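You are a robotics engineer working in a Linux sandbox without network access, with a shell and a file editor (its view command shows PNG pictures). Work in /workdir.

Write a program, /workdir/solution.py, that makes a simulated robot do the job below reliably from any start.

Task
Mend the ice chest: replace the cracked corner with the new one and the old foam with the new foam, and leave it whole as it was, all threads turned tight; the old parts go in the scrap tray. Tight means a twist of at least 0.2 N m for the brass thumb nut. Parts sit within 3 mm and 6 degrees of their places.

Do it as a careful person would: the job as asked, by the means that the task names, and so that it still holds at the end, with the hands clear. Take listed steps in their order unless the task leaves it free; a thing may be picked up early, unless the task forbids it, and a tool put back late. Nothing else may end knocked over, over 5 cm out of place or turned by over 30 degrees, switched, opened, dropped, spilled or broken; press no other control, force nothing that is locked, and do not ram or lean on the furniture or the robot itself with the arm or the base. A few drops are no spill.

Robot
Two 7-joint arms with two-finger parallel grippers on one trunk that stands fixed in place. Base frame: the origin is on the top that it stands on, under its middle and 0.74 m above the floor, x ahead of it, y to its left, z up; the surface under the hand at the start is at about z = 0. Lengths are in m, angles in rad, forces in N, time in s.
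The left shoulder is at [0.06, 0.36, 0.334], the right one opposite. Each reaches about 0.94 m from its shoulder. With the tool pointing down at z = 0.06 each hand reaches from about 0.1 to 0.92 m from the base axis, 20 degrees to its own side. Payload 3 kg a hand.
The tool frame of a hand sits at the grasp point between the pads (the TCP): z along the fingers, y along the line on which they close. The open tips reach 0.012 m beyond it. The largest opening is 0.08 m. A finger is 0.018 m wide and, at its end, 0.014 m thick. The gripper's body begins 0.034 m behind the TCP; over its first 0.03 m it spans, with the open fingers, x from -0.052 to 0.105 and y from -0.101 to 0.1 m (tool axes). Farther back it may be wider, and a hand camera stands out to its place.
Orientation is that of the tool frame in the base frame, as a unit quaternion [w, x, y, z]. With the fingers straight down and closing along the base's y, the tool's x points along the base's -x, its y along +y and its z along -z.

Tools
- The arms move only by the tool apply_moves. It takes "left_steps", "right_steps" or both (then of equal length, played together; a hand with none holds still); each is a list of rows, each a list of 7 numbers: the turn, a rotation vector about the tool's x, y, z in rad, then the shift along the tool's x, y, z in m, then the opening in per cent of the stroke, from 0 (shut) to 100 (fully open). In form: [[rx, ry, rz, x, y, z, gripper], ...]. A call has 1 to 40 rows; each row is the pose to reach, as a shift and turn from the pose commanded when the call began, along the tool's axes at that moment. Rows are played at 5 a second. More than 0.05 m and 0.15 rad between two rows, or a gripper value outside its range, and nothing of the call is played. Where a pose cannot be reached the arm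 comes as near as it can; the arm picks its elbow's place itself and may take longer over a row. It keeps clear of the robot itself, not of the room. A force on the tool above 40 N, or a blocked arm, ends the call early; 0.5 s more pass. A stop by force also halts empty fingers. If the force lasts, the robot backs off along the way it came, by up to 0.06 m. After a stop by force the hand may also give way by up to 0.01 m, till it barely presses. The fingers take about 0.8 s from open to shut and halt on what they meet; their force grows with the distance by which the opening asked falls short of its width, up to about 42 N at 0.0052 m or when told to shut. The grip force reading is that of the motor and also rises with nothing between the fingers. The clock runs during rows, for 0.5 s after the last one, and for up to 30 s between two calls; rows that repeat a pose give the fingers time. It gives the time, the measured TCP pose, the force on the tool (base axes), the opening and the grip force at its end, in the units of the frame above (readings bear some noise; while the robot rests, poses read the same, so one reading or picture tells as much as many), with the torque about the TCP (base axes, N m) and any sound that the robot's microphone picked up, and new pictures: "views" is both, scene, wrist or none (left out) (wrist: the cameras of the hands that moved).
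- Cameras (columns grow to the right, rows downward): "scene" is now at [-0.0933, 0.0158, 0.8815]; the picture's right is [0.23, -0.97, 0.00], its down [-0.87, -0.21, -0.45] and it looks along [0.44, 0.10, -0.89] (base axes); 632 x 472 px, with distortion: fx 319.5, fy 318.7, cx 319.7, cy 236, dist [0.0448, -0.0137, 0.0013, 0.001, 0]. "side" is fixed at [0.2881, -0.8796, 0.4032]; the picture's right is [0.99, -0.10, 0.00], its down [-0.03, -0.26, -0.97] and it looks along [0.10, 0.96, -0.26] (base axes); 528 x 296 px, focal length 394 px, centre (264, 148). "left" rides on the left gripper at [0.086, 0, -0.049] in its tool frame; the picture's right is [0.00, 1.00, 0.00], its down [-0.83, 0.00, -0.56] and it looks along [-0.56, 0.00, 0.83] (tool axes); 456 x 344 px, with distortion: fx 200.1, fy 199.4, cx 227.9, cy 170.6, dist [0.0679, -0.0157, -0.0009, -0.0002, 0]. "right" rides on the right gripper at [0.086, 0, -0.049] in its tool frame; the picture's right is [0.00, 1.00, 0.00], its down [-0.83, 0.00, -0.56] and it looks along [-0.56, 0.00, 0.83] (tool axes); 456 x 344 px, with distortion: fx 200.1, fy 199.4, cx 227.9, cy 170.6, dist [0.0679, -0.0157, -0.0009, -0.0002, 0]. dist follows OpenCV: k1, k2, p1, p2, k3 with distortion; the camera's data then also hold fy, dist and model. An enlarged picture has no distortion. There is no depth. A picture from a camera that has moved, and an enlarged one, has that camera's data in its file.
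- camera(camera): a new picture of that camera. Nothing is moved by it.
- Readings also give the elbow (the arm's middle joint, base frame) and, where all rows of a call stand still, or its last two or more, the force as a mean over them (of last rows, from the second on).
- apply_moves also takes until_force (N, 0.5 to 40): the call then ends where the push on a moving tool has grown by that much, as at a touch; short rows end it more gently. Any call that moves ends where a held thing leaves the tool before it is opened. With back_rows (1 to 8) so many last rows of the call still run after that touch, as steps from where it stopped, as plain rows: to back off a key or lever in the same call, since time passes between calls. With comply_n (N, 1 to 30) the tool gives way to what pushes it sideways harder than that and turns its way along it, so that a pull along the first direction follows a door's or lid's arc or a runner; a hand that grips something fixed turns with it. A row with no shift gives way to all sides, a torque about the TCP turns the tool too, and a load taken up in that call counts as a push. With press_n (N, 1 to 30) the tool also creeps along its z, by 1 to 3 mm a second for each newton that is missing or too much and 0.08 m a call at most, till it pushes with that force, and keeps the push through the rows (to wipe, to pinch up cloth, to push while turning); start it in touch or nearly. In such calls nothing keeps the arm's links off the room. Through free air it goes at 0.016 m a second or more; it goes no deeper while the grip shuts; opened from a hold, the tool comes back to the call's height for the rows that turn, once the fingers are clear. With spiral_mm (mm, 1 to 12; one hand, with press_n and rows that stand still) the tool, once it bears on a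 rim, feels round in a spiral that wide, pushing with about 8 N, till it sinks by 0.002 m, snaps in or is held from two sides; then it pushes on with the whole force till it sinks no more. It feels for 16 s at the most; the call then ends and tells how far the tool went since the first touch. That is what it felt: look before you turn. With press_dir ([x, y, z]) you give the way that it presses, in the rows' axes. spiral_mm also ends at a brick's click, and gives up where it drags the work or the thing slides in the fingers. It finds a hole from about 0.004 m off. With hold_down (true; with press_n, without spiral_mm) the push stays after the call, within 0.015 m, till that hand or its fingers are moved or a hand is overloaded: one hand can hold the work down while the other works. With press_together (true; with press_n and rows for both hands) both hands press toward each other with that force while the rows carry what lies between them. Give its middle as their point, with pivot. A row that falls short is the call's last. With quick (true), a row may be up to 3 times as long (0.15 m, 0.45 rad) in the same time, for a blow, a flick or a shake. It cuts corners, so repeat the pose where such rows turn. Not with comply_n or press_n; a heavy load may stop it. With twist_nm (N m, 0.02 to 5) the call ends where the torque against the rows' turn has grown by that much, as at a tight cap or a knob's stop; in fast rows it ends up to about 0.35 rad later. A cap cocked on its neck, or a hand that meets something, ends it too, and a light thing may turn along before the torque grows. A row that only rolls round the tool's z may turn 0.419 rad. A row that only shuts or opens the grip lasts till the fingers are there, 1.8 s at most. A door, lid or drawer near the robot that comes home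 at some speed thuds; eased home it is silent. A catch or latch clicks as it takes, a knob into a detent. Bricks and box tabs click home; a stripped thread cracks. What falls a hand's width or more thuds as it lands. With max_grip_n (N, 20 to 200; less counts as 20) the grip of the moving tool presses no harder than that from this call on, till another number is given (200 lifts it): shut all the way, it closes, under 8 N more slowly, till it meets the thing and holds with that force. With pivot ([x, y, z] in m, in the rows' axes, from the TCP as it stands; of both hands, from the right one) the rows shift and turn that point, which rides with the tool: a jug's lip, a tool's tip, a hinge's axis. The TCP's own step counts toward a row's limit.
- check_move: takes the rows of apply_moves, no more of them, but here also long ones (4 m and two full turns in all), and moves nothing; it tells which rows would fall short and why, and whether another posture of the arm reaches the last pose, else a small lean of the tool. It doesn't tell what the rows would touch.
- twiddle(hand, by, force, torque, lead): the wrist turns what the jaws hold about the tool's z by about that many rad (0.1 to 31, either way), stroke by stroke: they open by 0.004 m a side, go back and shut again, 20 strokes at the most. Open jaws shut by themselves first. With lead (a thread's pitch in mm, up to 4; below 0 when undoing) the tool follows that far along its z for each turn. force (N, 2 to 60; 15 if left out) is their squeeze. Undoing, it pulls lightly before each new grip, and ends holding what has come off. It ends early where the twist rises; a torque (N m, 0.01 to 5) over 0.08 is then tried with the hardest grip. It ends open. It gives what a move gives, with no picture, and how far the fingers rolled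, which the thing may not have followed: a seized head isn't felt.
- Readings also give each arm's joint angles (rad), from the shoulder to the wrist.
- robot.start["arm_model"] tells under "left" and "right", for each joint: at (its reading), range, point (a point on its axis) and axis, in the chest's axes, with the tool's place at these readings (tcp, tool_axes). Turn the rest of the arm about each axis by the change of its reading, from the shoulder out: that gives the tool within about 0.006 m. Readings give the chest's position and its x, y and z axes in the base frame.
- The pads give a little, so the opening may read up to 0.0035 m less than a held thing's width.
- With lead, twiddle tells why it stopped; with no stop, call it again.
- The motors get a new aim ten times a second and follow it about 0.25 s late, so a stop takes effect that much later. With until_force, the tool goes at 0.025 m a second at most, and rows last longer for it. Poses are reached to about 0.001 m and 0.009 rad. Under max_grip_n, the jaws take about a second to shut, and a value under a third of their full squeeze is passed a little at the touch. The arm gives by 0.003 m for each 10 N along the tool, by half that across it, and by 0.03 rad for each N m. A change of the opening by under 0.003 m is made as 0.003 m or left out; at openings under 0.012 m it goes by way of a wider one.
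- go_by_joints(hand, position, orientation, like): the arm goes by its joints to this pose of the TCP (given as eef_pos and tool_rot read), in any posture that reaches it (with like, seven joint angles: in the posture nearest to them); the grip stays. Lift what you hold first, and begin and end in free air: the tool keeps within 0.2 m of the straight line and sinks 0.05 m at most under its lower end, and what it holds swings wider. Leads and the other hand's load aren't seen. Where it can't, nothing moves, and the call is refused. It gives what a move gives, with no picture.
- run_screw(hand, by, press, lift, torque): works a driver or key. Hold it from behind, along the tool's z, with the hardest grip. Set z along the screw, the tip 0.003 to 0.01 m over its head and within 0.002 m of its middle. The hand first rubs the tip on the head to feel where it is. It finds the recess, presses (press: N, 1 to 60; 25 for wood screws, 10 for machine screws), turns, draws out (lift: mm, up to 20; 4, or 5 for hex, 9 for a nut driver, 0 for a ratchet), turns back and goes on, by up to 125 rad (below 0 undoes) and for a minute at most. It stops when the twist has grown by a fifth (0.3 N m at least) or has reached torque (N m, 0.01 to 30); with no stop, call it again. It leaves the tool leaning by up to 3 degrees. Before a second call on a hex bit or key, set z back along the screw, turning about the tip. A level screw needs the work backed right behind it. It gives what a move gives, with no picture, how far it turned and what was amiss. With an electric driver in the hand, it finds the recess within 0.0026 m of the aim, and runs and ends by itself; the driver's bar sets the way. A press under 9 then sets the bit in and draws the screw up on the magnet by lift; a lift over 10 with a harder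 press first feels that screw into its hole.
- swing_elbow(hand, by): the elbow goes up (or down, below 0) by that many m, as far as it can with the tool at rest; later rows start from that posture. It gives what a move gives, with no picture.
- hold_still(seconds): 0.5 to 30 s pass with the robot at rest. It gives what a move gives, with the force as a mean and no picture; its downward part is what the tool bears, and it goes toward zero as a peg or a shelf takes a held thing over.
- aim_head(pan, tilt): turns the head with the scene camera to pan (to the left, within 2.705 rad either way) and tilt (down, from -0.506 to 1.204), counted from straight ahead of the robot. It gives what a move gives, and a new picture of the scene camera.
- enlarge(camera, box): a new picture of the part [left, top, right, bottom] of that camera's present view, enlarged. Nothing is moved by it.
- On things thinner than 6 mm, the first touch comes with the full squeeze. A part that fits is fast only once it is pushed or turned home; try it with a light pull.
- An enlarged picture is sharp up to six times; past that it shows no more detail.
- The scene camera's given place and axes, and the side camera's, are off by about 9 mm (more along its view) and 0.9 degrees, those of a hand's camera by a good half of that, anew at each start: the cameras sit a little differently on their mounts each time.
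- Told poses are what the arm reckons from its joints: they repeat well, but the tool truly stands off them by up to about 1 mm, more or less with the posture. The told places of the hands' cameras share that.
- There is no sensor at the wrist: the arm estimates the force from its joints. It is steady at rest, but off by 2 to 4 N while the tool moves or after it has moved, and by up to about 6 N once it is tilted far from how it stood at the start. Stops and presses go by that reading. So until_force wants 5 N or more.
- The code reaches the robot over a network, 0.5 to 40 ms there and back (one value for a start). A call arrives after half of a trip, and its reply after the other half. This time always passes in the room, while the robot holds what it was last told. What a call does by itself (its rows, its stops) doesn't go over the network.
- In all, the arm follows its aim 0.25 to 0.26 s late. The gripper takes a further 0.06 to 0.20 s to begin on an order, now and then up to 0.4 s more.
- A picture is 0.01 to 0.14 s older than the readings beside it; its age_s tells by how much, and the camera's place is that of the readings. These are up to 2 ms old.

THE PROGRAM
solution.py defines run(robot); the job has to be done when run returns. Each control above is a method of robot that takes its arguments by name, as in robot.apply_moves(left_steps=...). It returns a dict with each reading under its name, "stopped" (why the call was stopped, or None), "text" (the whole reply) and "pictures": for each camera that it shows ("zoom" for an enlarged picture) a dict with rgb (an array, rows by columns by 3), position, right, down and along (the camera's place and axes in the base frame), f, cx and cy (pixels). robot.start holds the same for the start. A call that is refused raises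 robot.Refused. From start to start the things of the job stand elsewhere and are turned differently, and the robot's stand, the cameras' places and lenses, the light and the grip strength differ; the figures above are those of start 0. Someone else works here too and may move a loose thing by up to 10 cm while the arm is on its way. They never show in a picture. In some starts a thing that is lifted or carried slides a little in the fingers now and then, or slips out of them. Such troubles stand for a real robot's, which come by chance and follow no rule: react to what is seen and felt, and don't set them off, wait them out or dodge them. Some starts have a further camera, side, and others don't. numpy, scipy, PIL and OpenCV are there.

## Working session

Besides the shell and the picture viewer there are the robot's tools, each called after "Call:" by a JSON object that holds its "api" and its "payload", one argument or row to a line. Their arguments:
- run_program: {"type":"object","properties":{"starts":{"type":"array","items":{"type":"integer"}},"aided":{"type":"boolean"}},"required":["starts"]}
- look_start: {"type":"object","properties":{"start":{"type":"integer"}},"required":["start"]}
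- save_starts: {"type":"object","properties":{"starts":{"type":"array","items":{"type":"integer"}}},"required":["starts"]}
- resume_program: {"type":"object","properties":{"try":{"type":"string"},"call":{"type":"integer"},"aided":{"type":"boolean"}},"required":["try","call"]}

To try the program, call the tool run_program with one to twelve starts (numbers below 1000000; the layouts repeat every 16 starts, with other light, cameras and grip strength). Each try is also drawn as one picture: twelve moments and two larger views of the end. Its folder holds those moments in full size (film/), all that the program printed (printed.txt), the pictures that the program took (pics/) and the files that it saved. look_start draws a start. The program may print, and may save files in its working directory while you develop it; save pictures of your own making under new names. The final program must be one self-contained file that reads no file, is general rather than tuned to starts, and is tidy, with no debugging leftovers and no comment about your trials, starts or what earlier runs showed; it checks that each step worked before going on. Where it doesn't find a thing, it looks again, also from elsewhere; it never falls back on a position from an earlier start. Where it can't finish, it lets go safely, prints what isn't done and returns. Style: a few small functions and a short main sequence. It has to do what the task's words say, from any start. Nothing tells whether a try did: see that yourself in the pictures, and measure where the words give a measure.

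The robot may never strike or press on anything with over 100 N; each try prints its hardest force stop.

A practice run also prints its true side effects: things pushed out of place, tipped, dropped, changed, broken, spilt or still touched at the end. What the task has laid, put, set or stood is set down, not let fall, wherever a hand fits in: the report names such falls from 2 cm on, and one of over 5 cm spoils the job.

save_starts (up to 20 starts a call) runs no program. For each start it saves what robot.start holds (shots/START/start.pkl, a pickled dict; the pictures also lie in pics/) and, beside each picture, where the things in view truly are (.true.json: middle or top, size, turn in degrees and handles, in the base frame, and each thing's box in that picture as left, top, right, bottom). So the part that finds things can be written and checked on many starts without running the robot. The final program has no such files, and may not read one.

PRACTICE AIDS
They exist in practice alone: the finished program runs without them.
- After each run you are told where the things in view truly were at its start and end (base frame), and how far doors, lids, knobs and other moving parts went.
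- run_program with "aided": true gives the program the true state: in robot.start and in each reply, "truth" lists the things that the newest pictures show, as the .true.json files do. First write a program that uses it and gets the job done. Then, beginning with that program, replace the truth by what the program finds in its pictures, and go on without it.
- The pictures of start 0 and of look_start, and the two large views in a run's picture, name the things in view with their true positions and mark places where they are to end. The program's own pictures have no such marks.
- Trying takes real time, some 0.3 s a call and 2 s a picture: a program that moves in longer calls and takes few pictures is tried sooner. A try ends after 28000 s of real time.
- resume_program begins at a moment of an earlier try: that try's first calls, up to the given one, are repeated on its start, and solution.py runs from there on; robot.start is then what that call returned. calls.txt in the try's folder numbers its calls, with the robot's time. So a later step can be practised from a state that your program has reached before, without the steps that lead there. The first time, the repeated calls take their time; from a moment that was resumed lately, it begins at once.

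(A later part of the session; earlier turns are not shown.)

Call:
{"api": "run_program", "payload": {
  "starts": [300,301,302,303,304,305,306,307,308,309,310,311],
  "aided": false
}}

```text
start 300: the program ran to its end; ended at 1171 s after 326 calls; force stops 0; side effects: none; picture: runs/017_start300/film.png
truly, at the start (base frame, m): ice chest middle [0.286, 0.2, 0.089], turned -124.0 degrees; new corner middle [0.224, -0.117, 0.016], turned -9.0 degrees; new foam middle [0.123, -0.018, 0.028], turned 12.0 degrees; clamp bar middle [0.222, 0.152, 0.16], turned -79.0 degrees; brass thumb nut middle [0.213, 0.195, 0.17], turned -124.0 degrees; brass thumb nut middle [0.231, 0.109, 0.17], turned -124.0 degrees; cracked corner middle [0.192, 0.146, 0.152], turned -124.0 degrees; corner scrap top [0.452, -0.143, 0.004], turned -96.0 degrees; chest leaflet middle [0.649, -0.13, 0.133], turned -89.0 degrees; scrap tray middle [0.452, -0.143, 0.015], turned -96.0 degrees
truly, at the end (base frame, m): ice chest middle [0.279, 0.192, 0.089], turned -124.0 degrees; new corner middle [0.184, 0.139, 0.152], turned -124.0 degrees; new foam middle [0.166, 0.136, 0.144], turned -34.0 degrees; clamp bar middle [0.216, 0.144, 0.159], turned -78.0 degrees; brass thumb nut middle [0.207, 0.188, 0.17], turned -150.0 degrees; brass thumb nut middle [0.224, 0.101, 0.17], turned -157.0 degrees; cracked corner middle [0.468, -0.116, 0.02], turned 178.0 degrees; old foam middle [0.446, -0.193, 0.032], turned 173.0 degrees; corner scrap top [0.452, -0.143, 0.004], turned -96.0 degrees

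start 301: the program ran to its end; ended at 1279 s after 387 calls; force stops 0; side effects: none; picture: runs/017_start301/film.png
truly, at the start (base frame, m): ice chest middle [0.346, 0.132, 0.089], turned -47.0 degrees; new corner middle [0.255, -0.241, 0.016], turned 178.0 degrees; new foam middle [0.135, -0.125, 0.028], turned 129.0 degrees; clamp bar middle [0.378, 0.059, 0.16], turned -2.0 degrees; brass thumb nut middle [0.334, 0.061, 0.17], turned -47.0 degrees; brass thumb nut middle [0.422, 0.058, 0.17], turned -47.0 degrees; cracked corner middle [0.377, 0.029, 0.152], turned -47.0 degrees; corner scrap top [0.444, -0.216, 0.004], turned -91.0 degrees; chest leaflet middle [0.642, -0.28, 0.133], turned -88.0 degrees
truly, at the end (base frame, m): ice chest middle [0.341, 0.124, 0.089], turned -49.0 degrees; new corner middle [0.369, 0.018, 0.152], turned -50.0 degrees; new foam middle [0.367, 0.0, 0.144], turned 130.0 degrees; clamp bar middle [0.371, 0.051, 0.159], turned -4.0 degrees; brass thumb nut middle [0.326, 0.054, 0.17], turned -55.0 degrees; brass thumb nut middle [0.414, 0.047, 0.17], turned -86.0 degrees; cracked corner middle [0.458, -0.17, 0.02], turned -136.0 degrees; old foam middle [0.444, -0.264, 0.032], turned -137.0 degrees; corner scrap top [0.444, -0.216, 0.004], turned -91.0 degrees

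start 302: the program ran to its end; ended at 1130 s after 372 calls; force stops 0; side effects: none; picture: runs/017_start302/film.png
truly, at the start (base frame, m): ice chest middle [0.318, 0.167, 0.089], turned -103.0 degrees; new corner middle [0.138, -0.044, 0.016], turned -5.0 degrees; new foam middle [0.304, -0.079, 0.028], turned -113.0 degrees; clamp bar middle [0.275, 0.1, 0.16], turned -58.0 degrees; brass thumb nut middle [0.252, 0.138, 0.17], turned -103.0 degrees; brass thumb nut middle [0.298, 0.063, 0.17], turned -103.0 degrees; cracked corner middle [0.249, 0.084, 0.152], turned -103.0 degrees; corner scrap top [0.443, -0.215, 0.004], turned -88.0 degrees; chest leaflet middle [0.644, -0.242, 0.133], turned -89.0 degrees; scrap tray middle [0.443, -0.215, 0.015], turned -88.0 degrees
truly, at the end (base frame, m): ice chest middle [0.312, 0.156, 0.089], turned -103.0 degrees; new corner middle [0.244, 0.072, 0.152], turned -103.0 degrees; new foam middle [0.227, 0.063, 0.144], turned -102.0 degrees; clamp bar middle [0.27, 0.088, 0.159], turned -58.0 degrees; brass thumb nut middle [0.246, 0.126, 0.17], turned 73.0 degrees; brass thumb nut middle [0.293, 0.052, 0.17], turned -134.0 degrees; cracked corner middle [0.452, -0.169, 0.02], turned -133.0 degrees; old foam middle [0.443, -0.261, 0.032], turned -133.0 degrees; corner scrap top [0.443, -0.215, 0.004], turned -88.0 degrees

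start 303: the program ran to its end; ended at 1499 s after 447 calls; force stops 1, the hardest at 40 N; side effects: none; picture: runs/017_start303/film.png
truly, at the start (base frame, m): ice chest middle [0.154, 0.1, 0.089], turned -89.0 degrees; new corner middle [0.365, -0.047, 0.016], turned 168.0 degrees; new foam middle [0.12, -0.137, 0.028], turned -151.0 degrees; clamp bar middle [0.128, 0.025, 0.16], turned -44.0 degrees; brass thumb nut middle [0.097, 0.056, 0.17], turned -89.0 degrees; brass thumb nut middle [0.16, -0.006, 0.17], turned -89.0 degrees; cracked corner middle [0.107, 0.003, 0.152], turned -89.0 degrees; corner scrap top [0.445, -0.278, 0.004], turned -98.0 degrees; chest leaflet middle [0.644, -0.224, 0.133], turned -89.0 degrees; scrap tray middle [0.445, -0.278, 0.015], turned -98.0 degrees; lid liner middle [0.355, -0.498, 0.016], turned 0.0 degrees
truly, at the end (base frame, m): ice chest middle [0.154, 0.101, 0.089], turned -89.0 degrees; new corner middle [0.106, 0.004, 0.152], turned -90.0 degrees; new foam middle [0.093, -0.01, 0.144], turned -90.0 degrees; clamp bar middle [0.128, 0.025, 0.159], turned -44.0 degrees; brass thumb nut middle [0.097, 0.056, 0.17], turned -84.0 degrees; brass thumb nut middle [0.16, -0.005, 0.17], turned -114.0 degrees; cracked corner middle [0.453, -0.266, 0.02], turned 176.0 degrees; old foam middle [0.437, -0.321, 0.032], turned 127.0 degrees; corner scrap top [0.445, -0.278, 0.004], turned -98.0 degrees

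start 304: the program ran to its end; ended at 1289 s after 404 calls; force stops 0; side effects: none; picture: runs/017_start304/film.png
truly, at the start (base frame, m): ice chest middle [0.405, 0.221, 0.089], turned -95.0 degrees; new corner middle [0.127, -0.001, 0.016], turned -6.0 degrees; new foam middle [0.22, 0.151, 0.028], turned -117.0 degrees; clamp bar middle [0.373, 0.148, 0.16], turned -50.0 degrees; brass thumb nut middle [0.344, 0.182, 0.17], turned -95.0 degrees; brass thumb nut middle [0.401, 0.114, 0.17], turned -95.0 degrees; cracked corner middle [0.35, 0.128, 0.152], turned -95.0 degrees; corner scrap top [0.45, -0.116, 0.004], turned -86.0 degrees; chest leaflet middle [0.642, -0.175, 0.133], turned -88.0 degrees; scrap tray middle [0.45, -0.116, 0.015], turned -86.0 degrees
truly, at the end (base frame, m): ice chest middle [0.404, 0.217, 0.089], turned -95.0 degrees; new corner middle [0.349, 0.124, 0.152], turned -95.0 degrees; new foam middle [0.334, 0.112, 0.144], turned -5.0 degrees; clamp bar middle [0.373, 0.144, 0.159], turned -49.0 degrees; brass thumb nut middle [0.343, 0.178, 0.17], turned -134.0 degrees; brass thumb nut middle [0.4, 0.111, 0.17], turned 176.0 degrees; cracked corner middle [0.463, -0.068, 0.02], turned -132.0 degrees; old foam middle [0.452, -0.16, 0.032], turned -87.0 degrees; corner scrap top [0.45, -0.116, 0.004], turned -86.0 degrees

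start 305: the program ran to its end; ended at 1421 s after 461 calls; force stops 0; side effects: none; picture: runs/017_start305/film.png
truly, at the start (base frame, m): ice chest middle [0.218, 0.125, 0.089], turned -59.0 degrees; new corner middle [0.18, -0.26, 0.016], turned 101.0 degrees; new foam middle [0.42, 0.169, 0.028], turned 121.0 degrees; clamp bar middle [0.233, 0.047, 0.16], turned -14.0 degrees; brass thumb nut middle [0.191, 0.058, 0.17], turned -59.0 degrees; brass thumb nut middle [0.276, 0.036, 0.17], turned -59.0 degrees; cracked corner middle [0.226, 0.017, 0.152], turned -59.0 degrees; corner scrap top [0.443, -0.232, 0.004], turned -87.0 degrees; chest leaflet middle [0.637, -0.188, 0.133], turned -90.0 degrees
truly, at the end (base frame, m): ice chest middle [0.221, 0.125, 0.089], turned -59.0 degrees; new corner middle [0.231, 0.018, 0.152], turned -60.0 degrees; new foam middle [0.226, 0.0, 0.144], turned 31.0 degrees; clamp bar middle [0.237, 0.049, 0.159], turned -14.0 degrees; brass thumb nut middle [0.195, 0.058, 0.17], turned -58.0 degrees; brass thumb nut middle [0.28, 0.037, 0.17], turned -85.0 degrees; cracked corner middle [0.452, -0.186, 0.02], turned -130.0 degrees; old foam middle [0.446, -0.274, 0.032], turned -132.0 degrees; corner scrap top [0.443, -0.232, 0.004], turned -87.0 degrees

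start 306: the program ran to its end; ended at 1273 s after 394 calls; force stops 0; side effects: none; picture: runs/017_start306/film.png
truly, at the start (base frame, m): ice chest middle [0.314, 0.116, 0.089], turned -29.0 degrees; new corner middle [0.343, -0.177, 0.039], turned -90.0 degrees; new foam middle [0.214, -0.098, 0.028], turned 112.0 degrees; clamp bar middle [0.367, 0.056, 0.16], turned 16.0 degrees; brass thumb nut middle [0.325, 0.044, 0.17], turned -29.0 degrees; brass thumb nut middle [0.41, 0.068, 0.17], turned -29.0 degrees; cracked corner middle [0.376, 0.027, 0.152], turned -29.0 degrees; corner scrap top [0.46, -0.22, 0.004], turned -90.0 degrees; chest leaflet middle [0.641, -0.24, 0.133], turned -92.0 degrees; scrap tray middle [0.46, -0.22, 0.015], turned -90.0 degrees
truly, at the end (base frame, m): ice chest middle [0.316, 0.105, 0.089], turned -31.0 degrees; new corner middle [0.374, 0.014, 0.152], turned -31.0 degrees; new foam middle [0.378, -0.005, 0.144], turned 59.0 degrees; clamp bar middle [0.366, 0.042, 0.159], turned 14.0 degrees; brass thumb nut middle [0.324, 0.033, 0.17], turned 146.0 degrees; brass thumb nut middle [0.409, 0.054, 0.17], turned 52.0 degrees; cracked corner middle [0.472, -0.175, 0.02], turned -134.0 degrees; old foam middle [0.459, -0.267, 0.032], turned -44.0 degrees; corner scrap top [0.46, -0.22, 0.004], turned -90.0 degrees
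Stopped: a thumb nut does not get tight. Not done: tighten the second nut

start 307: the program ran to its end; ended at 1342 s after 362 calls; force stops 0; side effects: none; picture: runs/017_start307/film.png
truly, at the start (base frame, m): ice chest middle [0.313, 0.158, 0.089], turned -71.0 degrees; new corner middle [0.343, -0.177, 0.039], turned -90.0 degrees; new foam middle [0.192, -0.136, 0.028], turned -38.0 degrees; clamp bar middle [0.312, 0.079, 0.16], turned -26.0 degrees; brass thumb nut middle [0.272, 0.098, 0.17], turned -71.0 degrees; brass thumb nut middle [0.351, 0.059, 0.17], turned -71.0 degrees; cracked corner middle [0.298, 0.052, 0.152], turned -71.0 degrees; corner scrap top [0.467, -0.256, 0.004], turned -90.0 degrees; chest leaflet middle [0.642, -0.24, 0.133], turned -90.0 degrees; scrap tray middle [0.467, -0.256, 0.015], turned -90.0 degrees
truly, at the end (base frame, m): ice chest middle [0.302, 0.152, 0.089], turned -75.0 degrees; new corner middle [0.281, 0.046, 0.152], turned -74.0 degrees; new foam middle [0.272, 0.03, 0.144], turned -75.0 degrees; clamp bar middle [0.298, 0.074, 0.159], turned -30.0 degrees; brass thumb nut middle [0.258, 0.095, 0.17], turned 176.0 degrees; brass thumb nut middle [0.335, 0.051, 0.17], turned 153.0 degrees; cracked corner middle [0.48, -0.212, 0.02], turned -136.0 degrees; old foam middle [0.466, -0.301, 0.032], turned -136.0 degrees; corner scrap top [0.467, -0.256, 0.004], turned -90.0 degrees

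start 308: the program ran to its end; ended at 1154 s after 337 calls; force stops 0; side effects: none; picture: runs/017_start308/film.png
truly, at the start (base frame, m): ice chest middle [0.279, 0.24, 0.089], turned -98.0 degrees; new corner middle [0.195, -0.016, 0.016], turned -69.0 degrees; new foam middle [0.222, -0.167, 0.028], turned -20.0 degrees; clamp bar middle [0.243, 0.17, 0.16], turned -53.0 degrees; brass thumb nut middle [0.216, 0.205, 0.17], turned -98.0 degrees; brass thumb nut middle [0.269, 0.135, 0.17], turned -98.0 degrees; cracked corner middle [0.218, 0.151, 0.152], turned -98.0 degrees; corner scrap top [0.459, -0.142, 0.004], turned -89.0 degrees; chest leaflet middle [0.639, -0.096, 0.133], turned -90.0 degrees; scrap tray middle [0.459, -0.142, 0.015], turned -89.0 degrees
truly, at the end (base frame, m): ice chest middle [0.277, 0.234, 0.089], turned -98.0 degrees; new corner middle [0.216, 0.143, 0.152], turned -103.0 degrees; new foam middle [0.2, 0.133, 0.144], turned -10.0 degrees; clamp bar middle [0.241, 0.165, 0.159], turned -53.0 degrees; brass thumb nut middle [0.214, 0.199, 0.17], turned 81.0 degrees; brass thumb nut middle [0.267, 0.129, 0.17], turned -114.0 degrees; cracked corner middle [0.462, -0.087, 0.02], turned -135.0 degrees; old foam middle [0.462, -0.187, 0.032], turned -89.0 degrees; corner scrap top [0.459, -0.142, 0.004], turned -89.0 degrees

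start 309: the program ran to its end; ended at 1111 s after 322 calls; force stops 0; side effects: none; picture: runs/017_start309/film.png
truly, at the start (base frame, m): ice chest middle [0.367, 0.17, 0.089], turned -115.0 degrees; new corner middle [0.343, -0.077, 0.039], turned -90.0 degrees; new foam middle [0.251, -0.096, 0.028], turned -170.0 degrees; clamp bar middle [0.311, 0.114, 0.16], turned -70.0 degrees; brass thumb nut middle [0.296, 0.155, 0.17], turned -115.0 degrees; brass thumb nut middle [0.326, 0.072, 0.17], turned -115.0 degrees; cracked corner middle [0.283, 0.103, 0.152], turned -115.0 degrees; corner scrap top [0.46, -0.12, 0.004], turned -90.0 degrees; chest leaflet middle [0.647, -0.079, 0.133], turned -90.0 degrees; scrap tray middle [0.46, -0.12, 0.015], turned -90.0 degrees
truly, at the end (base frame, m): ice chest middle [0.357, 0.166, 0.089], turned -116.0 degrees; new corner middle [0.271, 0.1, 0.152], turned -116.0 degrees; new foam middle [0.253, 0.094, 0.144], turned -116.0 degrees; clamp bar middle [0.3, 0.111, 0.159], turned -71.0 degrees; brass thumb nut middle [0.286, 0.152, 0.17], turned -176.0 degrees; brass thumb nut middle [0.314, 0.068, 0.17], turned 60.0 degrees; cracked corner middle [0.466, -0.086, 0.02], turned -177.0 degrees; old foam middle [0.46, -0.164, 0.032], turned 180.0 degrees; corner scrap top [0.46, -0.12, 0.004], turned -90.0 degrees

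start 310: the program ran to its end; ended at 1131 s after 320 calls; force stops 0; side effects: none; picture: runs/017_start310/film.png
truly, at the start (base frame, m): ice chest middle [0.321, 0.177, 0.089], turned -45.0 degrees; new corner middle [0.343, -0.177, 0.039], turned -90.0 degrees; new foam middle [0.212, -0.152, 0.028], turned 0.0 degrees; clamp bar middle [0.356, 0.105, 0.16], turned 0.0 degrees; brass thumb nut middle [0.312, 0.105, 0.17], turned -45.0 degrees; brass thumb nut middle [0.4, 0.106, 0.17], turned -45.0 degrees; cracked corner middle [0.356, 0.075, 0.152], turned -45.0 degrees; corner scrap top [0.464, -0.215, 0.004], turned -92.0 degrees; chest leaflet middle [0.648, -0.234, 0.133], turned -89.0 degrees; scrap tray middle [0.464, -0.215, 0.015], turned -92.0 degrees
truly, at the end (base frame, m): ice chest middle [0.315, 0.169, 0.089], turned -48.0 degrees; new corner middle [0.343, 0.064, 0.152], turned -47.0 degrees; new foam middle [0.343, 0.046, 0.144], turned 42.0 degrees; clamp bar middle [0.347, 0.095, 0.159], turned -2.0 degrees; brass thumb nut middle [0.303, 0.098, 0.17], turned -72.0 degrees; brass thumb nut middle [0.39, 0.094, 0.17], turned -86.0 degrees; cracked corner middle [0.467, -0.164, 0.02], turned -140.0 degrees; old foam middle [0.461, -0.258, 0.032], turned -136.0 degrees; corner scrap top [0.464, -0.215, 0.004], turned -92.0 degrees

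start 311: the program ran to its end; ended at 1085 s after 344 calls; force stops 0; side effects: none; picture: runs/017_start311/film.png
truly, at the start (base frame, m): ice chest middle [0.335, 0.203, 0.089], turned -105.0 degrees; new corner middle [0.119, -0.073, 0.016], turned 41.0 degrees; new foam middle [0.292, -0.02, 0.028], turned 92.0 degrees; clamp bar middle [0.29, 0.137, 0.16], turned -60.0 degrees; brass thumb nut middle [0.268, 0.175, 0.17], turned -105.0 degrees; brass thumb nut middle [0.312, 0.099, 0.17], turned -105.0 degrees; cracked corner middle [0.264, 0.122, 0.152], turned -105.0 degrees; corner scrap top [0.451, -0.193, 0.004], turned -92.0 degrees; chest leaflet middle [0.642, -0.152, 0.133], turned -89.0 degrees; scrap tray middle [0.451, -0.193, 0.015], turned -92.0 degrees
truly, at the end (base frame, m): ice chest middle [0.331, 0.197, 0.089], turned -104.0 degrees; new corner middle [0.259, 0.115, 0.152], turned -104.0 degrees; new foam middle [0.243, 0.106, 0.144], turned 75.0 degrees; clamp bar middle [0.287, 0.132, 0.159], turned -59.0 degrees; brass thumb nut middle [0.264, 0.169, 0.17], turned 71.0 degrees; brass thumb nut middle [0.309, 0.093, 0.17], turned -117.0 degrees; cracked corner middle [0.469, -0.145, 0.02], turned -136.0 degrees; old foam middle [0.45, -0.238, 0.032], turned -137.0 degrees; corner scrap top [0.451, -0.193, 0.004], turned -92.0 degrees
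```

```bash
cd /workdir; grep -h "twiddle\|fasten" runs/017_start306/log.txt | cut -c1-330; echo; grep -n "STOP\|find\|failed" runs/017_start303/log.txt | cut -c1-330
```

```text
[ 196.0]    #63 twiddle -31 None -15.882 6 [0.3248, 0.0413, 0.1807] [-0.32, -0.29, -0.03] 0.0379 [] {}
[ 268.8]    #66 twiddle -31 None -15.882 6 [0.3236, 0.0385, 0.1835] [-0.06, -0.29, -0.01] 0.0375 [] {}
[ 299.2]    #69 twiddle -31 it has come off its thread and is still held -6.458 3 [0.3228, 0.0389, 0.189] [0.06, -0.25, -0.09] 0.0238 [] {}
[ 392.6]    #86 twiddle -31 None -15.9 7 [0.4078, 0.0571, 0.1812] [-0.14, -0.08, -0.09] 0.0381 [] {}
[ 464.6]    #89 twiddle -31 None -15.708 6 [0.4077, 0.0568, 0.1848] [0.06, -0.2, -0.14] 0.0375 [] {}
[ 493.6]    #92 twiddle -31 it has come off its thread and is still held -6.283 3 [0.4075, 0.0566, 0.1911] [-0.07, -0.33, -0.01] 0.0236 [] {}
[ 818.7]    #243 twiddle 31 None 17.977 7 [0.3235, 0.0345, 0.1811] [-0.15, -0.33, -0.08] 0.0375 [] {}
[ 898.9]    #256 twiddle 31 None 17.977 7 [0.3243, 0.0341, 0.1792] [0.02, -0.15, -0.07] 0.0379 [] {}
[ 927.8]    #269 twiddle 31 the twist at the wrist rose to the torque asked for 1.501 3 [0.3242, 0.0345, 0.1786] [0.06, -0.18, 0.07] 0.0376 [] {}
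[ 933.1] fasten -> ==== (324.7,34.8,163.7) y-22.5 l0.5 | chest: (43.8,-60.6,163.7) y8.0 l0.5 cpu5
[1018.8]    #297 twiddle 31 None 18.151 7 [0.4113, 0.0559, 0.1807] [0.23, -0.05, -0.14] 0.0375 [] {}
[1097.3]    #310 twiddle 31 None 18.151 7 [0.4114, 0.0563, 0.1779] [-0.3, -0.27, -0.17] 0.0379 [] {}
[1127.0]    #323 twiddle 31 the twist at the wrist rose to the torque asked for 1.431 3 [0.4116, 0.0568, 0.1768] [-0.12, -0.27, -0.08] 0.0376 [] {}
[1152.8]    #335 twiddle 31 the twist at the wrist rose to the torque asked for 0.401 2 [0.4136, 0.058, 0.1767] [0.0, -0.27, -0.06] 0.0376 [] {}
[1175.8]    #347 twiddle 31 the twist at the wrist rose to the torque asked for 0.384 2 [0.413, 0.0575, 0.1766] [-0.08, -0.04, 0.03] 0.0376 [] {}
[1210.0]    #359 twiddle 31 the twist at the wrist rose to the torque asked for 2.443 4 [0.4117, 0.0567, 0.1768] [-0.1, -0.17, 0.0] 0.0376 [] {}
[1236.1]    #371 twiddle 31 the twist at the wrist rose to the torque asked for 0.82 2 [0.4117, 0.057, 0.1766] [-0.07, 0.02, 0.08] 0.0376 [] {}
[1256.9]    #383 twiddle 31 the twist at the wrist rose to the torque asked for 0.017 2 [0.4099, 0.056, 0.1766] [-0.18, -0.07, -0.01] 0.0376 [] {}

1:[   1.1] find !!!! ice chest None
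86:[ 599.5]    #103 apply_moves STOP stopped in row 7 (right hand): the force on the tool changed by as much as was asked; the commanded pose now lies on the row's line, as far along as the tool got [0.188, 0.0952, 0.1655] [-0.8, 0.5, 0.8] [] elbow [0.0769, -0.2588, 0.6441] [1.829, 0.07, -0.529, 2.489, 0.094, 0.588, -0.885]
102:[ 615.5]    #118 apply_moves STOP stopped in row 7 (right hand): the force on the tool changed by as much as was asked; the commanded pose now lies on the row's line, as far along as the tool got [0.1825, 0.1464, 0.1654] [0.7, -0.1, 1.5] [] elbow [0.0569, -0.2181, 0.6279] [1.915, 0.213, -0.578, 2.316, 0.213, 0.658, -1.977]
120:[ 632.3] find !!!! scrap tray [ 0.4492 -0.283   0.015 ]
132:[ 641.5]    #140 apply_moves STOP stopped in row 10 (right hand): the force on the tool changed by as much as was asked; the commanded pose now lies on the row's line, as far along as the tool got [0.4361, -0.2407, 0.0488] [-0.8, 0.3, -0.3] [] elbow [0.1822, -0.2359, 0.6099] [1.058, 0.333, -0.586, 2.665, 0.784, 0.265, -1.703
136:[ 644.2] find !!!! cracked corner [ 0.448  -0.2577  0.0301]
160:[ 718.3] find !!!! scrap tray [ 0.4419 -0.3018  0.015 ]
169:[ 727.5]    #174 apply_moves STOP stopped in row 9 (right hand): the force on the tool changed by as much as was asked; the commanded pose now lies on the row's line, as far along as the tool got [0.4395, -0.3192, 0.0564] [-1.0, 1.6, 1.1] [] elbow [0.192, -0.27, 0.619] [0.927, 0.286, -0.67, 2.71, 0.592, 0.284, -0.942]
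192:[ 791.4]    #215 apply_moves STOP stopped in row 7 (left hand): the force on the tool changed by as much as was asked; the commanded pose now lies on the row's line, as far along as the tool got [0.4096, 0.1854, 0.0369] [-1.5, 1.3, 0.6] [] elbow [0.2211, 0.3061, 0.6127] [0.253, 0.295, 0.148, 2.695, -0.286, 0.187, -0.182]
206:[ 838.4]    #243 apply_moves STOP stopped in row 4 (right hand): the force on the tool changed by as much as was asked; the commanded pose now lies on the row's line, as far along as the tool got [0.0908, -0.0111, 0.1703] [-1.0, 0.8, 0.7] [] elbow [0.0251, -0.3691, 0.6591] [1.183, -0.305, 0.356, 2.878, 0.089, 0.543, -1.7]
217:[ 847.9] find !!!! new corner [ 0.3583 -0.048   0.0347]
228:[ 861.2] reach_round failed: moved (349.1,-32.6,42.7) y165.8 l22.8 -> (355.6,-31.1,24.0) y165.8 l22.5
257:[ 927.2]    #291 apply_moves STOP stopped in row 6 (right hand): the force on the tool changed by as much as was asked; the commanded pose now lies on the row's line, as far along as the tool got [0.1496, 0.0054, 0.1705] [-0.3, 0.2, 1.1] [] elbow [0.0519, -0.3429, 0.66] [1.171, -0.211, 0.169, 2.796, 0.094, 0.553, -1.119]
276:[ 943.0]    #307 apply_moves STOP stopped in row 3 (right hand): the force on the tool passed its limit at 40 N (the readings are from after the stop); the commanded pose is now the measured one [0.0961, 0.0568, 0.1859] [-1.6, 2.3, -1.1] [] elbow [0.0532, -0.319, 0.6579] [1.243, -0.134, 0.251, 2.653, 0.044, 0.62, -1.707]
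330:[1246.8] reach_round failed: no room (97.8,56.4,165.9) y-110.3 l1.1 -> (97.6,56.5,165.9) y-114.3 l1.1
353:[1286.2]    #400 apply_moves STOP stopped in row 3 (right hand): the force on the tool changed by as much as was asked; the commanded pose now lies on the row's line, as far along as the tool got [0.1592, -0.005, 0.1853] [0.1, 1.4, 0.0] [] elbow [0.1449, -0.39, 0.6481] [2.059, -0.38, -0.838, 2.787, -0.468, 0.674, -0.476]
```

```bash
cd /workdir; grep -v "check " runs/017_start308/log.txt | awk '/==== new corner/{p=1} p' | cut -c1-220 | head -70
```

```text
[ 613.4] move ==== new corner from (180.7,-34.3,34.6) y-71.7 l21.8
[ 613.4] way_to @176
[ 613.4] plan -> right src (183.7,-28.0,52.2) y108.3 l21.8 roll -0.1 dst (200.0,136.2,171.0) y82.0 l0.0 seat (110.5,-65.5,152.0) y0.0 l0.0 
[ 616.8]    v58 CORNER cr 0.22 sh 0.35 len 0.128 tint 0.30 (182.2,-34.2,34.6) y-71.3 l21.8
[ 616.8]    v58 CORNER cr 0.32 sh 0.42 len 0.157 tint 0.30 (181.9,-35.7,31.6) y-71.9 l18.5
[ 616.8] find !!!! new corner [ 0.1889 -0.0182  0.0268]
[ 616.8]    v59 CORNER cr 0.00 sh 0.00 len 0.000 tint 0.00 (200.0,136.2,152.0) y-98.0 l0.0
[ 616.8]    v60 CORNER cr 0.86 sh 0.86 len 0.309 tint 0.54 (187.2,-31.3,24.0) y-71.5 l22.5
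[ 616.8]    v60 CORNER cr 0.94 sh 0.94 len 0.341 tint 0.53 (187.4,-31.8,26.0) y-71.7 l22.1
[ 616.8] spot -> True new corner right (187.4,-31.8,26.0) y-71.7 l22.1 
[ 629.3]    v61 CORNER cr 0.82 sh 0.82 len 0.330 tint 0.63 (186.4,-31.3,26.0) y-71.5 l22.1
[ 629.3]    v62 CORNER cr 0.77 sh 0.77 len 0.307 tint 0.68 (186.4,-31.3,26.0) y-71.5 l22.1
[ 629.3]    v61 CORNER cr 0.91 sh 0.91 len 0.363 tint 0.62 (186.4,-31.2,24.9) y-71.4 l22.5
[ 629.3]    v62 CORNER cr 0.85 sh 0.85 len 0.337 tint 0.68 (186.4,-31.2,24.9) y-71.4 l22.5
[ 629.3] examine -> True new corner (186.4,-31.1,24.0) y-71.4 l22.5 cpu6
[ 629.3] reach_round failed: no room (180.7,-34.3,34.6) y-71.7 l21.8 -> (186.4,-31.1,24.0) y-71.4 l22.5
[ 629.3] take -> False width 0.0622 at (168.1,-3.6,309.6) y-23.9 l0.1 cpu9
[ 629.3] way_to @188
[ 629.3] plan -> right src (191.7,-27.6,45.3) y106.5 l15.8 roll -0.1 dst (199.4,131.8,173.8) y82.0 l15.0 seat (110.5,-65.5,152.0) y0.0 l0.0 
[ 642.3]    v63 CORNER cr 0.77 sh 0.77 len 0.272 tint 0.53 (187.0,-31.4,24.0) y-71.1 l22.5
[ 642.3]    v63 CORNER cr 0.89 sh 0.89 len 0.316 tint 0.53 (187.2,-32.0,25.3) y-71.3 l22.1
[ 646.7] take -> True width 0.0487 at (192.3,-29.0,46.0) y106.6 l15.8 
[ 646.7] low_way -> 15 poses, top 0.242 
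[ 650.9]    v64 CORNER cr 0.90 sh 0.90 len 0.233 tint 0.33 (195.6,133.7,204.2) y-97.6 l0.9
[ 650.9] grip_seen -> width 0.0487 slid [0.6 0.3 0. ] turn [ 0.3  0.9 -0.2] 
[ 650.9]    v65 WHOLE cr 0.92 sh 0.92 len 1.005 tint 0.45 (280.1,235.5,0.0) y-98.0 l0.0
[ 657.0] lower -> True off [-0.9789  0.4948  1.0442] 
[ 660.4]    v66 CORNER cr 0.81 sh 0.81 len 0.306 tint 0.61 (198.1,134.6,153.0) y-103.0 l0.4
[ 660.4]    v66 CORNER cr 0.82 sh 0.82 len 0.308 tint 0.61 (198.1,134.5,153.0) y-103.0 l0.6
[ 660.4] put -> None (198.1,134.6,153.0) y-103.0 l0.4 | chest: (111.4,-67.1,153.0) y-5.0 l0.4 
[ 660.4] slide_chest -> asked [-0. -0. -0.] went [0. 0. 0.] 
[ 660.4] move ==== clamp bar from (285.9,280.5,152.4) y-8.3 l0.2 | chest: (-45.4,-0.6,152.4) y89.7 l0.2
[ 660.4] way_to @205
[ 660.4] plan -> right src (258.1,284.6,165.8) y171.7 l0.2 roll 0.9 dst (223.1,187.8,168.5) y127.0 l0.0 seat (75.0,-30.0,155.0) y45.0 l0.0 
[ 665.1]    v67 WHOLE cr 0.90 sh 0.90 len 1.367 tint 0.36 (280.2,236.1,0.0) y-98.1 l0.0
[ 665.1]    v68 BAR cr 0.94 sh 0.94 len 0.217 tint 0.59 (286.0,281.1,152.4) y-8.4 l0.2
[ 665.1]    v68 BAR cr 0.94 sh 0.94 len 0.226 tint 0.59 (285.9,280.9,151.9) y-8.4 l1.0
[ 670.3] take -> True width 0.0148 at (258.0,285.0,166.2) y171.6 l0.4 
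[ 670.3] low_way -> 10 poses, top 0.209 
[ 673.0]    v69 BAR cr 0.88 sh 0.89 len 0.247 tint 0.12 (240.0,165.7,184.5) y-52.6 l0.4
[ 673.0] grip_seen -> width 0.0148 slid [0.9 0.4 0.4] turn [ 0.1 -0.1  0. ] 
[ 673.0]    v70 WHOLE cr 0.86 sh 0.86 len 0.729 tint 0.23 (280.2,236.1,0.0) y-97.8 l0.0
[ 673.0]    v70 WHOLE cr 0.89 sh 0.89 len 0.742 tint 0.22 (279.5,236.5,0.1) y-97.7 l0.3
[ 678.4] lower -> True off [-0.7573  0.1817  0.3532] 
[ 681.0]    v71 BAR cr 0.95 sh 0.95 len 0.180 tint 0.64 (240.2,167.3,155.4) y-52.8 l0.4
[ 681.0]    v71 BAR cr 0.96 sh 0.96 len 0.192 tint 0.64 (240.1,167.4,154.7) y-52.8 l0.5
[ 681.0] put -> None (240.2,167.3,155.4) y-52.8 l0.4 | chest: (73.7,-30.3,155.4) y45.0 l0.4 
[ 681.0] slide_chest -> asked [-0. -0. -0.] went [0. 0. 0.] 
[ 681.0] move ==== thumb nut from (249.1,235.0,152.5) y-96.4 l0.0 | chest: (5.4,-30.7,152.5) y1.4 l0.0
[ 681.0] way_to @222
[ 681.0] plan -> right src (249.1,235.0,167.0) y113.6 l0.0 roll -0.1 dst (213.8,200.9,184.5) y112.2 l0.0 seat (43.9,-61.1,170.0) y0.0 l0.0 
[ 683.0]    v72 WHOLE cr 0.88 sh 0.88 len 1.322 tint 0.37 (280.1,236.2,0.0) y-97.8 l0.0
[ 683.0]    v72 WHOLE cr 0.89 sh 0.89 len 1.338 tint 0.37 (279.7,236.8,-0.3) y-97.9 l0.3
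[ 683.0]    v73 NUT cr 0.93 sh 0.93 len 0.147 tint 0.49 (248.6,235.5,152.5) y-93.9 l0.0
[ 683.0]    v73 NUT cr 0.94 sh 0.94 len 0.149 tint 0.48 (249.0,234.9,153.3) y-92.8 l1.2
[ 688.0] take -> True width 0.0235 at (248.1,235.4,167.8) y116.0 l0.0 
[ 688.0] low_way -> 6 poses, top 0.207 
[ 690.0]    v74 NUT cr 0.66 sh 0.92 len 0.131 tint 0.09 (213.2,201.7,188.6) y-97.7 l1.1
[ 690.0] grip_seen -> width 0.0235 slid [0.1 0.5 1.1] turn [ 0.1 -0.9  0. ] 
[ 690.0]    v75 WHOLE cr 0.87 sh 0.87 len 0.912 tint 0.38 (280.4,236.1,0.0) y-97.9 l0.0
[ 690.0]    v75 WHOLE cr 0.88 sh 0.88 len 0.915 tint 0.38 (280.0,236.3,0.2) y-97.9 l0.2
[ 694.5] lower -> True off [-0.0099  0.007   0.1521] 
[ 697.1]    v76 NUT cr 0.93 sh 0.93 len 0.147 tint 0.47 (213.5,201.3,170.2) y-96.2 l0.3
[ 697.1]    v76 NUT cr 0.95 sh 0.95 len 0.150 tint 0.46 (213.8,200.6,171.2) y-95.4 l1.0
[ 697.1] put -> None (213.5,201.3,170.2) y-96.2 l0.3 | chest: (43.6,-61.5,170.2) y1.7 l0.3 
[ 697.1] slide_chest -> asked [-0. -0. -0.] went [0. 0. 0.] 
[ 697.1] plan -> right src (213.5,201.4,184.7) y113.8 l0.3 roll -0.1 dst (213.9,200.9,184.5) y112.1 l0.0 seat (43.9,-61.1,170.0) y0.0 l0.0 
[ 698.3]    v77 WHOLE cr 0.93 sh 0.93 len 1.426 tint 0.47 (280.7,235.9,0.0) y-97.8 l0.0
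[ 698.3]    v77 WHOLE cr 0.93 sh 0.93 len 1.438 tint 0.47 (280.6,236.5,-0.3) y-97.9 l0.2
[ 698.3]    v78 NUT cr 0.93 sh 0.93 len 0.146 tint 0.47 (213.8,201.3,170.2) y-94.9 l0.3
```

```bash
cd /workdir; grep -v "check " runs/017_start306/log.txt | awk -F'[][]' '$2>1090' | cut -c1-160 | head -50; echo; for r in runs/017_start3*; do echo $r; grep -h "fasten ->" $r/log.txt | cut -c1-140; grep -h "twiddle 31" $r/log.txt | awk '{printf "%s ", $0}' | sed 's/the twist at the wrist rose to the torque asked for/TIGHT/g' | grep -o "\(None\|TIGHT\) [0-9.-]* [0-9]*" | tr '\n' '|'; echo; done
```

```text
[1097.3]    #310 twiddle 31 None 18.151 7 [0.4114, 0.0563, 0.1779] [-0.3, -0.27, -0.17] 0.0379 [] {}
[1105.9]    v96 WHOLE cr 0.90 sh 0.90 len 1.578 tint 0.69 (320.2,108.6,0.0) y-30.4 l0.0
[1105.9]    v97 NUT cr 0.94 sh 0.94 len 0.131 tint 0.52 (412.1,57.2,163.1) y-29.5 l0.4
[1105.9]    v97 NUT cr 0.95 sh 0.95 len 0.151 tint 0.48 (412.1,56.5,164.2) y-28.8 l0.4
[1105.9] plan -> right src (412.2,57.3,177.6) y90.5 l0.4 roll -0.1 dst (412.4,56.0,184.5) y89.6 l0.0 seat (106.1,1.1,170.0) y0.0 l0.0 
[1107.5]    v98 WHOLE cr 0.88 sh 0.88 len 1.605 tint 0.69 (320.0,108.7,0.0) y-30.3 l0.0
[1107.5]    v98 WHOLE cr 0.89 sh 0.89 len 1.618 tint 0.69 (320.4,108.9,0.4) y-30.4 l0.2
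[1107.5]    v99 NUT cr 0.94 sh 0.94 len 0.131 tint 0.47 (411.9,57.3,163.1) y-28.7 l0.4
[1107.5]    v99 NUT cr 0.95 sh 0.95 len 0.150 tint 0.45 (411.9,56.6,164.2) y-28.1 l0.6
[1127.0]    #323 twiddle 31 the twist at the wrist rose to the torque asked for 1.431 3 [0.4116, 0.0568, 0.1768] [-0.12, -0.27, -0.08] 0.0376 [] {}
[1134.1]    v100 WHOLE cr 0.88 sh 0.88 len 1.546 tint 0.67 (320.6,108.6,0.0) y-30.2 l0.0
[1134.1]    v100 WHOLE cr 0.89 sh 0.89 len 1.556 tint 0.67 (321.1,108.9,0.3) y-30.2 l0.2
[1134.1]    v101 NUT cr 0.93 sh 0.93 len 0.124 tint 0.48 (412.6,57.8,162.2) y-28.4 l0.4
[1134.1]    v101 NUT cr 0.95 sh 0.95 len 0.145 tint 0.47 (412.6,56.7,164.0) y-26.5 l0.2
[1134.1] plan -> right src (412.7,57.9,176.7) y91.6 l0.4 roll -0.1 dst (412.8,56.1,184.5) y89.8 l0.0 seat (106.1,1.1,170.0) y0.0 l0.0 
[1135.7]    v102 WHOLE cr 0.88 sh 0.88 len 1.582 tint 0.67 (320.9,108.8,0.0) y-30.2 l0.0
[1135.7]    v103 NUT cr 0.93 sh 0.93 len 0.126 tint 0.44 (412.8,58.0,162.2) y-28.3 l0.4
[1135.7]    v103 NUT cr 0.96 sh 0.96 len 0.136 tint 0.46 (412.9,57.0,163.8) y-27.3 l0.1
[1152.8]    #335 twiddle 31 the twist at the wrist rose to the torque asked for 0.401 2 [0.4136, 0.058, 0.1767] [0.0, -0.27, -0.06] 0.0376 [] {}
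[1157.1]    v104 WHOLE cr 0.88 sh 0.88 len 1.545 tint 0.66 (321.2,108.6,0.0) y-30.2 l0.0
[1157.1]    v105 NUT cr 0.93 sh 0.93 len 0.124 tint 0.46 (413.2,58.0,162.2) y-28.0 l0.4
[1157.1]    v105 NUT cr 0.96 sh 0.96 len 0.152 tint 0.43 (413.3,56.6,164.3) y-25.3 l0.2
[1157.1] plan -> right src (413.2,58.1,176.7) y92.0 l0.4 roll -0.0 dst (413.5,56.2,184.5) y89.8 l0.0 seat (106.1,1.1,170.0) y0.0 l0.0 
[1158.8]    v106 WHOLE cr 0.88 sh 0.88 len 1.583 tint 0.72 (321.1,108.7,0.0) y-30.1 l0.0
[1158.8]    v107 NUT cr 0.93 sh 0.93 len 0.124 tint 0.46 (413.2,58.0,162.2) y-27.8 l0.4
[1158.8]    v107 NUT cr 0.96 sh 0.96 len 0.151 tint 0.44 (413.3,56.7,164.3) y-25.4 l0.1
[1175.8]    #347 twiddle 31 the twist at the wrist rose to the torque asked for 0.384 2 [0.413, 0.0575, 0.1766] [-0.08, -0.04, 0.03] 0.0376 [] {}
[1180.1]    v108 WHOLE cr 0.89 sh 0.89 len 1.570 tint 0.67 (320.9,109.0,0.0) y-30.2 l0.0
[1180.1]    v108 WHOLE cr 0.90 sh 0.90 len 1.587 tint 0.67 (321.4,109.2,0.4) y-30.2 l0.2
[1180.1]    v109 NUT cr 0.92 sh 0.92 len 0.123 tint 0.45 (412.9,58.5,162.0) y-27.5 l0.4
[1180.1]    v109 NUT cr 0.96 sh 0.96 len 0.152 tint 0.43 (413.1,56.9,164.4) y-25.0 l0.2
[1180.1] plan -> right src (413.0,58.5,176.5) y92.5 l0.4 roll -0.0 dst (413.2,56.6,184.5) y89.8 l0.0 seat (106.1,1.1,170.0) y0.0 l0.0 
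[1181.8]    v110 WHOLE cr 0.88 sh 0.88 len 1.579 tint 0.69 (320.9,108.8,0.0) y-30.2 l0.0
[1181.8]    v111 NUT cr 0.93 sh 0.93 len 0.123 tint 0.43 (412.8,58.3,162.0) y-27.2 l0.4
[1181.8]    v111 NUT cr 0.96 sh 0.96 len 0.151 tint 0.42 (413.0,56.9,164.3) y-24.9 l0.2
[1210.0]    #359 twiddle 31 the twist at the wrist rose to the torque asked for 2.443 4 [0.4117, 0.0567, 0.1768] [-0.1, -0.17, 0.0] 0.0376 [] {}
[1215.1]    v112 WHOLE cr 0.90 sh 0.90 len 1.591 tint 0.72 (320.5,108.6,0.0) y-30.3 l0.0
[1215.1]    v113 NUT cr 0.93 sh 0.93 len 0.124 tint 0.48 (412.3,57.8,162.1) y-27.4 l0.4
[1215.1]    v113 NUT cr 0.96 sh 0.96 len 0.136 tint 0.49 (412.3,56.9,163.7) y-27.6 l0.6
[1215.1] plan -> right src (412.4,57.9,176.6) y92.6 l0.4 roll -0.0 dst (412.6,56.1,184.5) y89.7 l0.0 seat (106.1,1.1,170.0) y0.0 l0.0 
[1216.7]    v114 WHOLE cr 0.87 sh 0.87 len 1.568 tint 0.69 (320.8,108.6,0.0) y-30.3 l0.0
[1216.7]    v114 WHOLE cr 0.88 sh 0.88 len 1.584 tint 0.69 (321.2,109.0,0.1) y-30.3 l0.2
[1216.7]    v115 NUT cr 0.93 sh 0.93 len 0.124 tint 0.44 (412.6,57.7,162.1) y-27.5 l0.4
[1216.7]    v115 NUT cr 0.96 sh 0.96 len 0.135 tint 0.46 (412.6,56.8,163.7) y-27.1 l0.7
[1236.1]    #371 twiddle 31 the twist at the wrist rose to the torque asked for 0.82 2 [0.4117, 0.057, 0.1766] [-0.07, 0.02, 0.08] 0.0376 [] {}
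[1239.6]    v116 WHOLE cr 0.88 sh 0.88 len 1.558 tint 0.68 (320.2,108.3,0.0) y-30.5 l0.0
[1239.6]    v116 WHOLE cr 0.89 sh 0.89 len 1.573 tint 0.67 (320.7,108.6,0.3) y-30.5 l0.2
[1239.6]    v117 NUT cr 0.92 sh 0.92 len 0.123 tint 0.48 (412.0,57.2,162.0) y-27.7 l0.4
[1239.6]    v117 NUT cr 0.96 sh 0.96 len 0.151 tint 0.46 (412.1,55.9,164.2) y-25.7 l0.2
[1239.6] plan -> right src (412.1,57.3,176.5) y92.3 l0.4 roll -0.0 dst (412.2,55.4,184.5) y89.5 l0.0 seat (106.1,1.1,170.0) y0.0 l0.0 

runs/017_start300
[ 953.6] fasten -> ==== (213.0,188.1,165.3) y-127.2 l1.1 | chest: (44.2,-61.1,165.3) y-4.1 l1.1 cpu7
[1156.0] fasten -> ==== (224.2,101.1,163.6) y-119.7 l0.1 | chest: (105.8,0.0,163.6) y4.4 l0.1 cpu5
None 14.661 6|None 13.526 6|None 10.35 6|TIGHT 0.017 2|None 17.628 7|None 18.151 7|TIGHT 1.885 3|
runs/017_start301
[1036.7] fasten -> ==== (328.4,54.6,163.7) y-49.2 l0.2 | chest: (43.6,-61.0,163.7) y-0.5 l0.2 cpu6
[1266.5] fasten -> ==== (413.8,46.1,165.4) y-54.4 l0.2 | chest: (106.5,-0.1,165.4) y-5.2 l0.2 cpu7
None 18.151 7|None 18.151 7|TIGHT 1.449 3|None 18.326 7|None 18.326 7|TIGHT 1.92 3|TIGHT 0.017 2|
runs/017_start302
[ 897.1] fasten -> ==== (247.6,127.8,162.6) y-104.4 l0.3 | chest: (43.3,-61.9,162.6) y-2.1 l0.3 cpu6
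[1116.9] fasten -> ==== (292.7,52.3,162.8) y-103.9 l0.0 | chest: (105.2,0.6,162.8) y-1.0 l0.0 cpu7
None 18.151 7|None 17.977 7|TIGHT 1.518 3|None 18.151 7|None 18.151 7|TIGHT 1.449 3|TIGHT 0.035 2|
runs/017_start303
[1270.4] fasten -> ==== (96.7,57.2,164.6) y-114.6 l1.1 | chest: (44.7,-61.2,164.6) y-25.6 l1.1 cpu10
[1486.5] fasten -> ==== (159.8,-5.1,163.9) y-81.5 l0.2 | chest: (105.9,0.6,163.9) y7.7 l0.2 cpu6
None 14.504 7|None 16.074 6|TIGHT 7.487 5|TIGHT 6.301 5|TIGHT 0.035 2|TIGHT 0.035 2|None 18.326 7|None 19.024 7|TIGHT 2.059 4|
runs/017_start304
[1018.6] fasten -> ==== (344.6,178.4,165.1) y-78.8 l1.6 | chest: (44.2,-61.1,165.1) y16.3 l1.6 cpu12
[1276.9] fasten -> ==== (400.8,111.0,164.1) y-120.9 l0.8 | chest: (105.9,0.6,164.1) y-26.0 l0.8 cpu8
None 18.85 7|None 18.5 7|None 4.869 8|TIGHT 0.017 2|TIGHT 0.035 2|TIGHT 0.035 2|TIGHT 0.035 2|TIGHT 0.035 2|None 17.977 7|None 17.977 7|TIGHT 2.339 4|TIGHT 0.297 2|TIGHT 0.297 2|
runs/017_start305
[1126.6] fasten -> ==== (193.7,57.4,165.2) y-37.6 l1.9 | chest: (44.4,-61.2,165.2) y21.8 l1.9 cpu8
[1408.4] fasten -> ==== (280.2,37.5,163.8) y-32.6 l1.1 | chest: (105.4,0.4,163.8) y26.2 l1.1 cpu7
None 18.85 7|None 18.675 7|TIGHT 0.646 2|TIGHT 0.192 2|TIGHT 0.035 2|None 18.5 7|None 18.326 7|None 8.325 8|TIGHT 0.681 2|
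runs/017_start306
[ 933.1] fasten -> ==== (324.7,34.8,163.7) y-22.5 l0.5 | chest: (43.8,-60.6,163.7) y8.0 l0.5 cpu5
None 17.977 7|None 17.977 7|TIGHT 1.501 3|None 18.151 7|None 18.151 7|TIGHT 1.431 3|TIGHT 0.401 2|TIGHT 0.384 2|TIGHT 2.443 4|TIGHT 0.82 2|TIGHT 0.017 2|
runs/017_start307
[1049.4] fasten -> ==== (265.2,94.7,164.8) y-93.5 l1.0 | chest: (44.1,-61.2,164.8) y-20.7 l1.0 cpu7
[1328.4] fasten -> ==== (334.4,51.5,164.3) y-49.4 l0.1 | chest: (106.0,1.0,164.3) y25.6 l0.1 cpu7
None 16.581 6|None 17.453 7|None 11.711 9|TIGHT 1.065 4|None 18.85 7|None 19.024 7|None 5.219 9|TIGHT 0.384 2|
runs/017_start308
[ 919.3] fasten -> ==== (214.5,199.6,165.1) y-91.9 l1.3 | chest: (44.3,-61.4,165.1) y5.7 l1.3 cpu6
[1141.0] fasten -> ==== (265.6,129.2,163.3) y-96.1 l0.1 | chest: (105.7,0.2,163.3) y1.9 l0.1 cpu6
None 17.977 7|None 18.151 7|TIGHT 3.84 7|None 18.151 7|None 18.151 7|TIGHT 3.508 5|
runs/017_start309
[ 898.2] fasten -> ==== (289.1,150.6,164.2) y-107.7 l0.1 | chest: (44.0,-61.9,164.2) y7.1 l0.1 cpu6
[1097.6] fasten -> ==== (314.0,67.2,165.3) y-108.4 l1.1 | chest: (106.5,0.9,165.3) y7.7 l1.1 cpu6
None 17.104 6|None 16.93 6|TIGHT 3.351 3|None 17.628 7|None 18.326 7|TIGHT 1.501 3|
runs/017_start310
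[ 915.2] fasten -> ==== (303.3,98.7,163.2) y-49.1 l0.3 | chest: (43.4,-60.8,163.2) y-1.9 l0.3 cpu6
[1118.6] fasten -> ==== (389.6,93.6,164.1) y-50.4 l0.3 | chest: (105.7,0.7,164.1) y-2.8 l0.3 cpu6
None 18.151 7|None 17.977 7|TIGHT 1.501 3|None 18.326 7|None 18.151 7|TIGHT 1.431 3|
runs/017_start311
[ 870.1] fasten -> ==== (264.1,170.6,163.9) y-95.8 l0.1 | chest: (43.5,-61.9,163.9) y8.4 l0.1 cpu6
[1072.9] fasten -> ==== (308.2,94.0,163.7) y-105.2 l0.5 | chest: (105.7,0.5,163.7) y-0.8 l0.5 cpu5
None 17.453 7|None 18.151 7|TIGHT 2.496 4|None 18.151 7|None 18.151 7|TIGHT 1.693 3|
```

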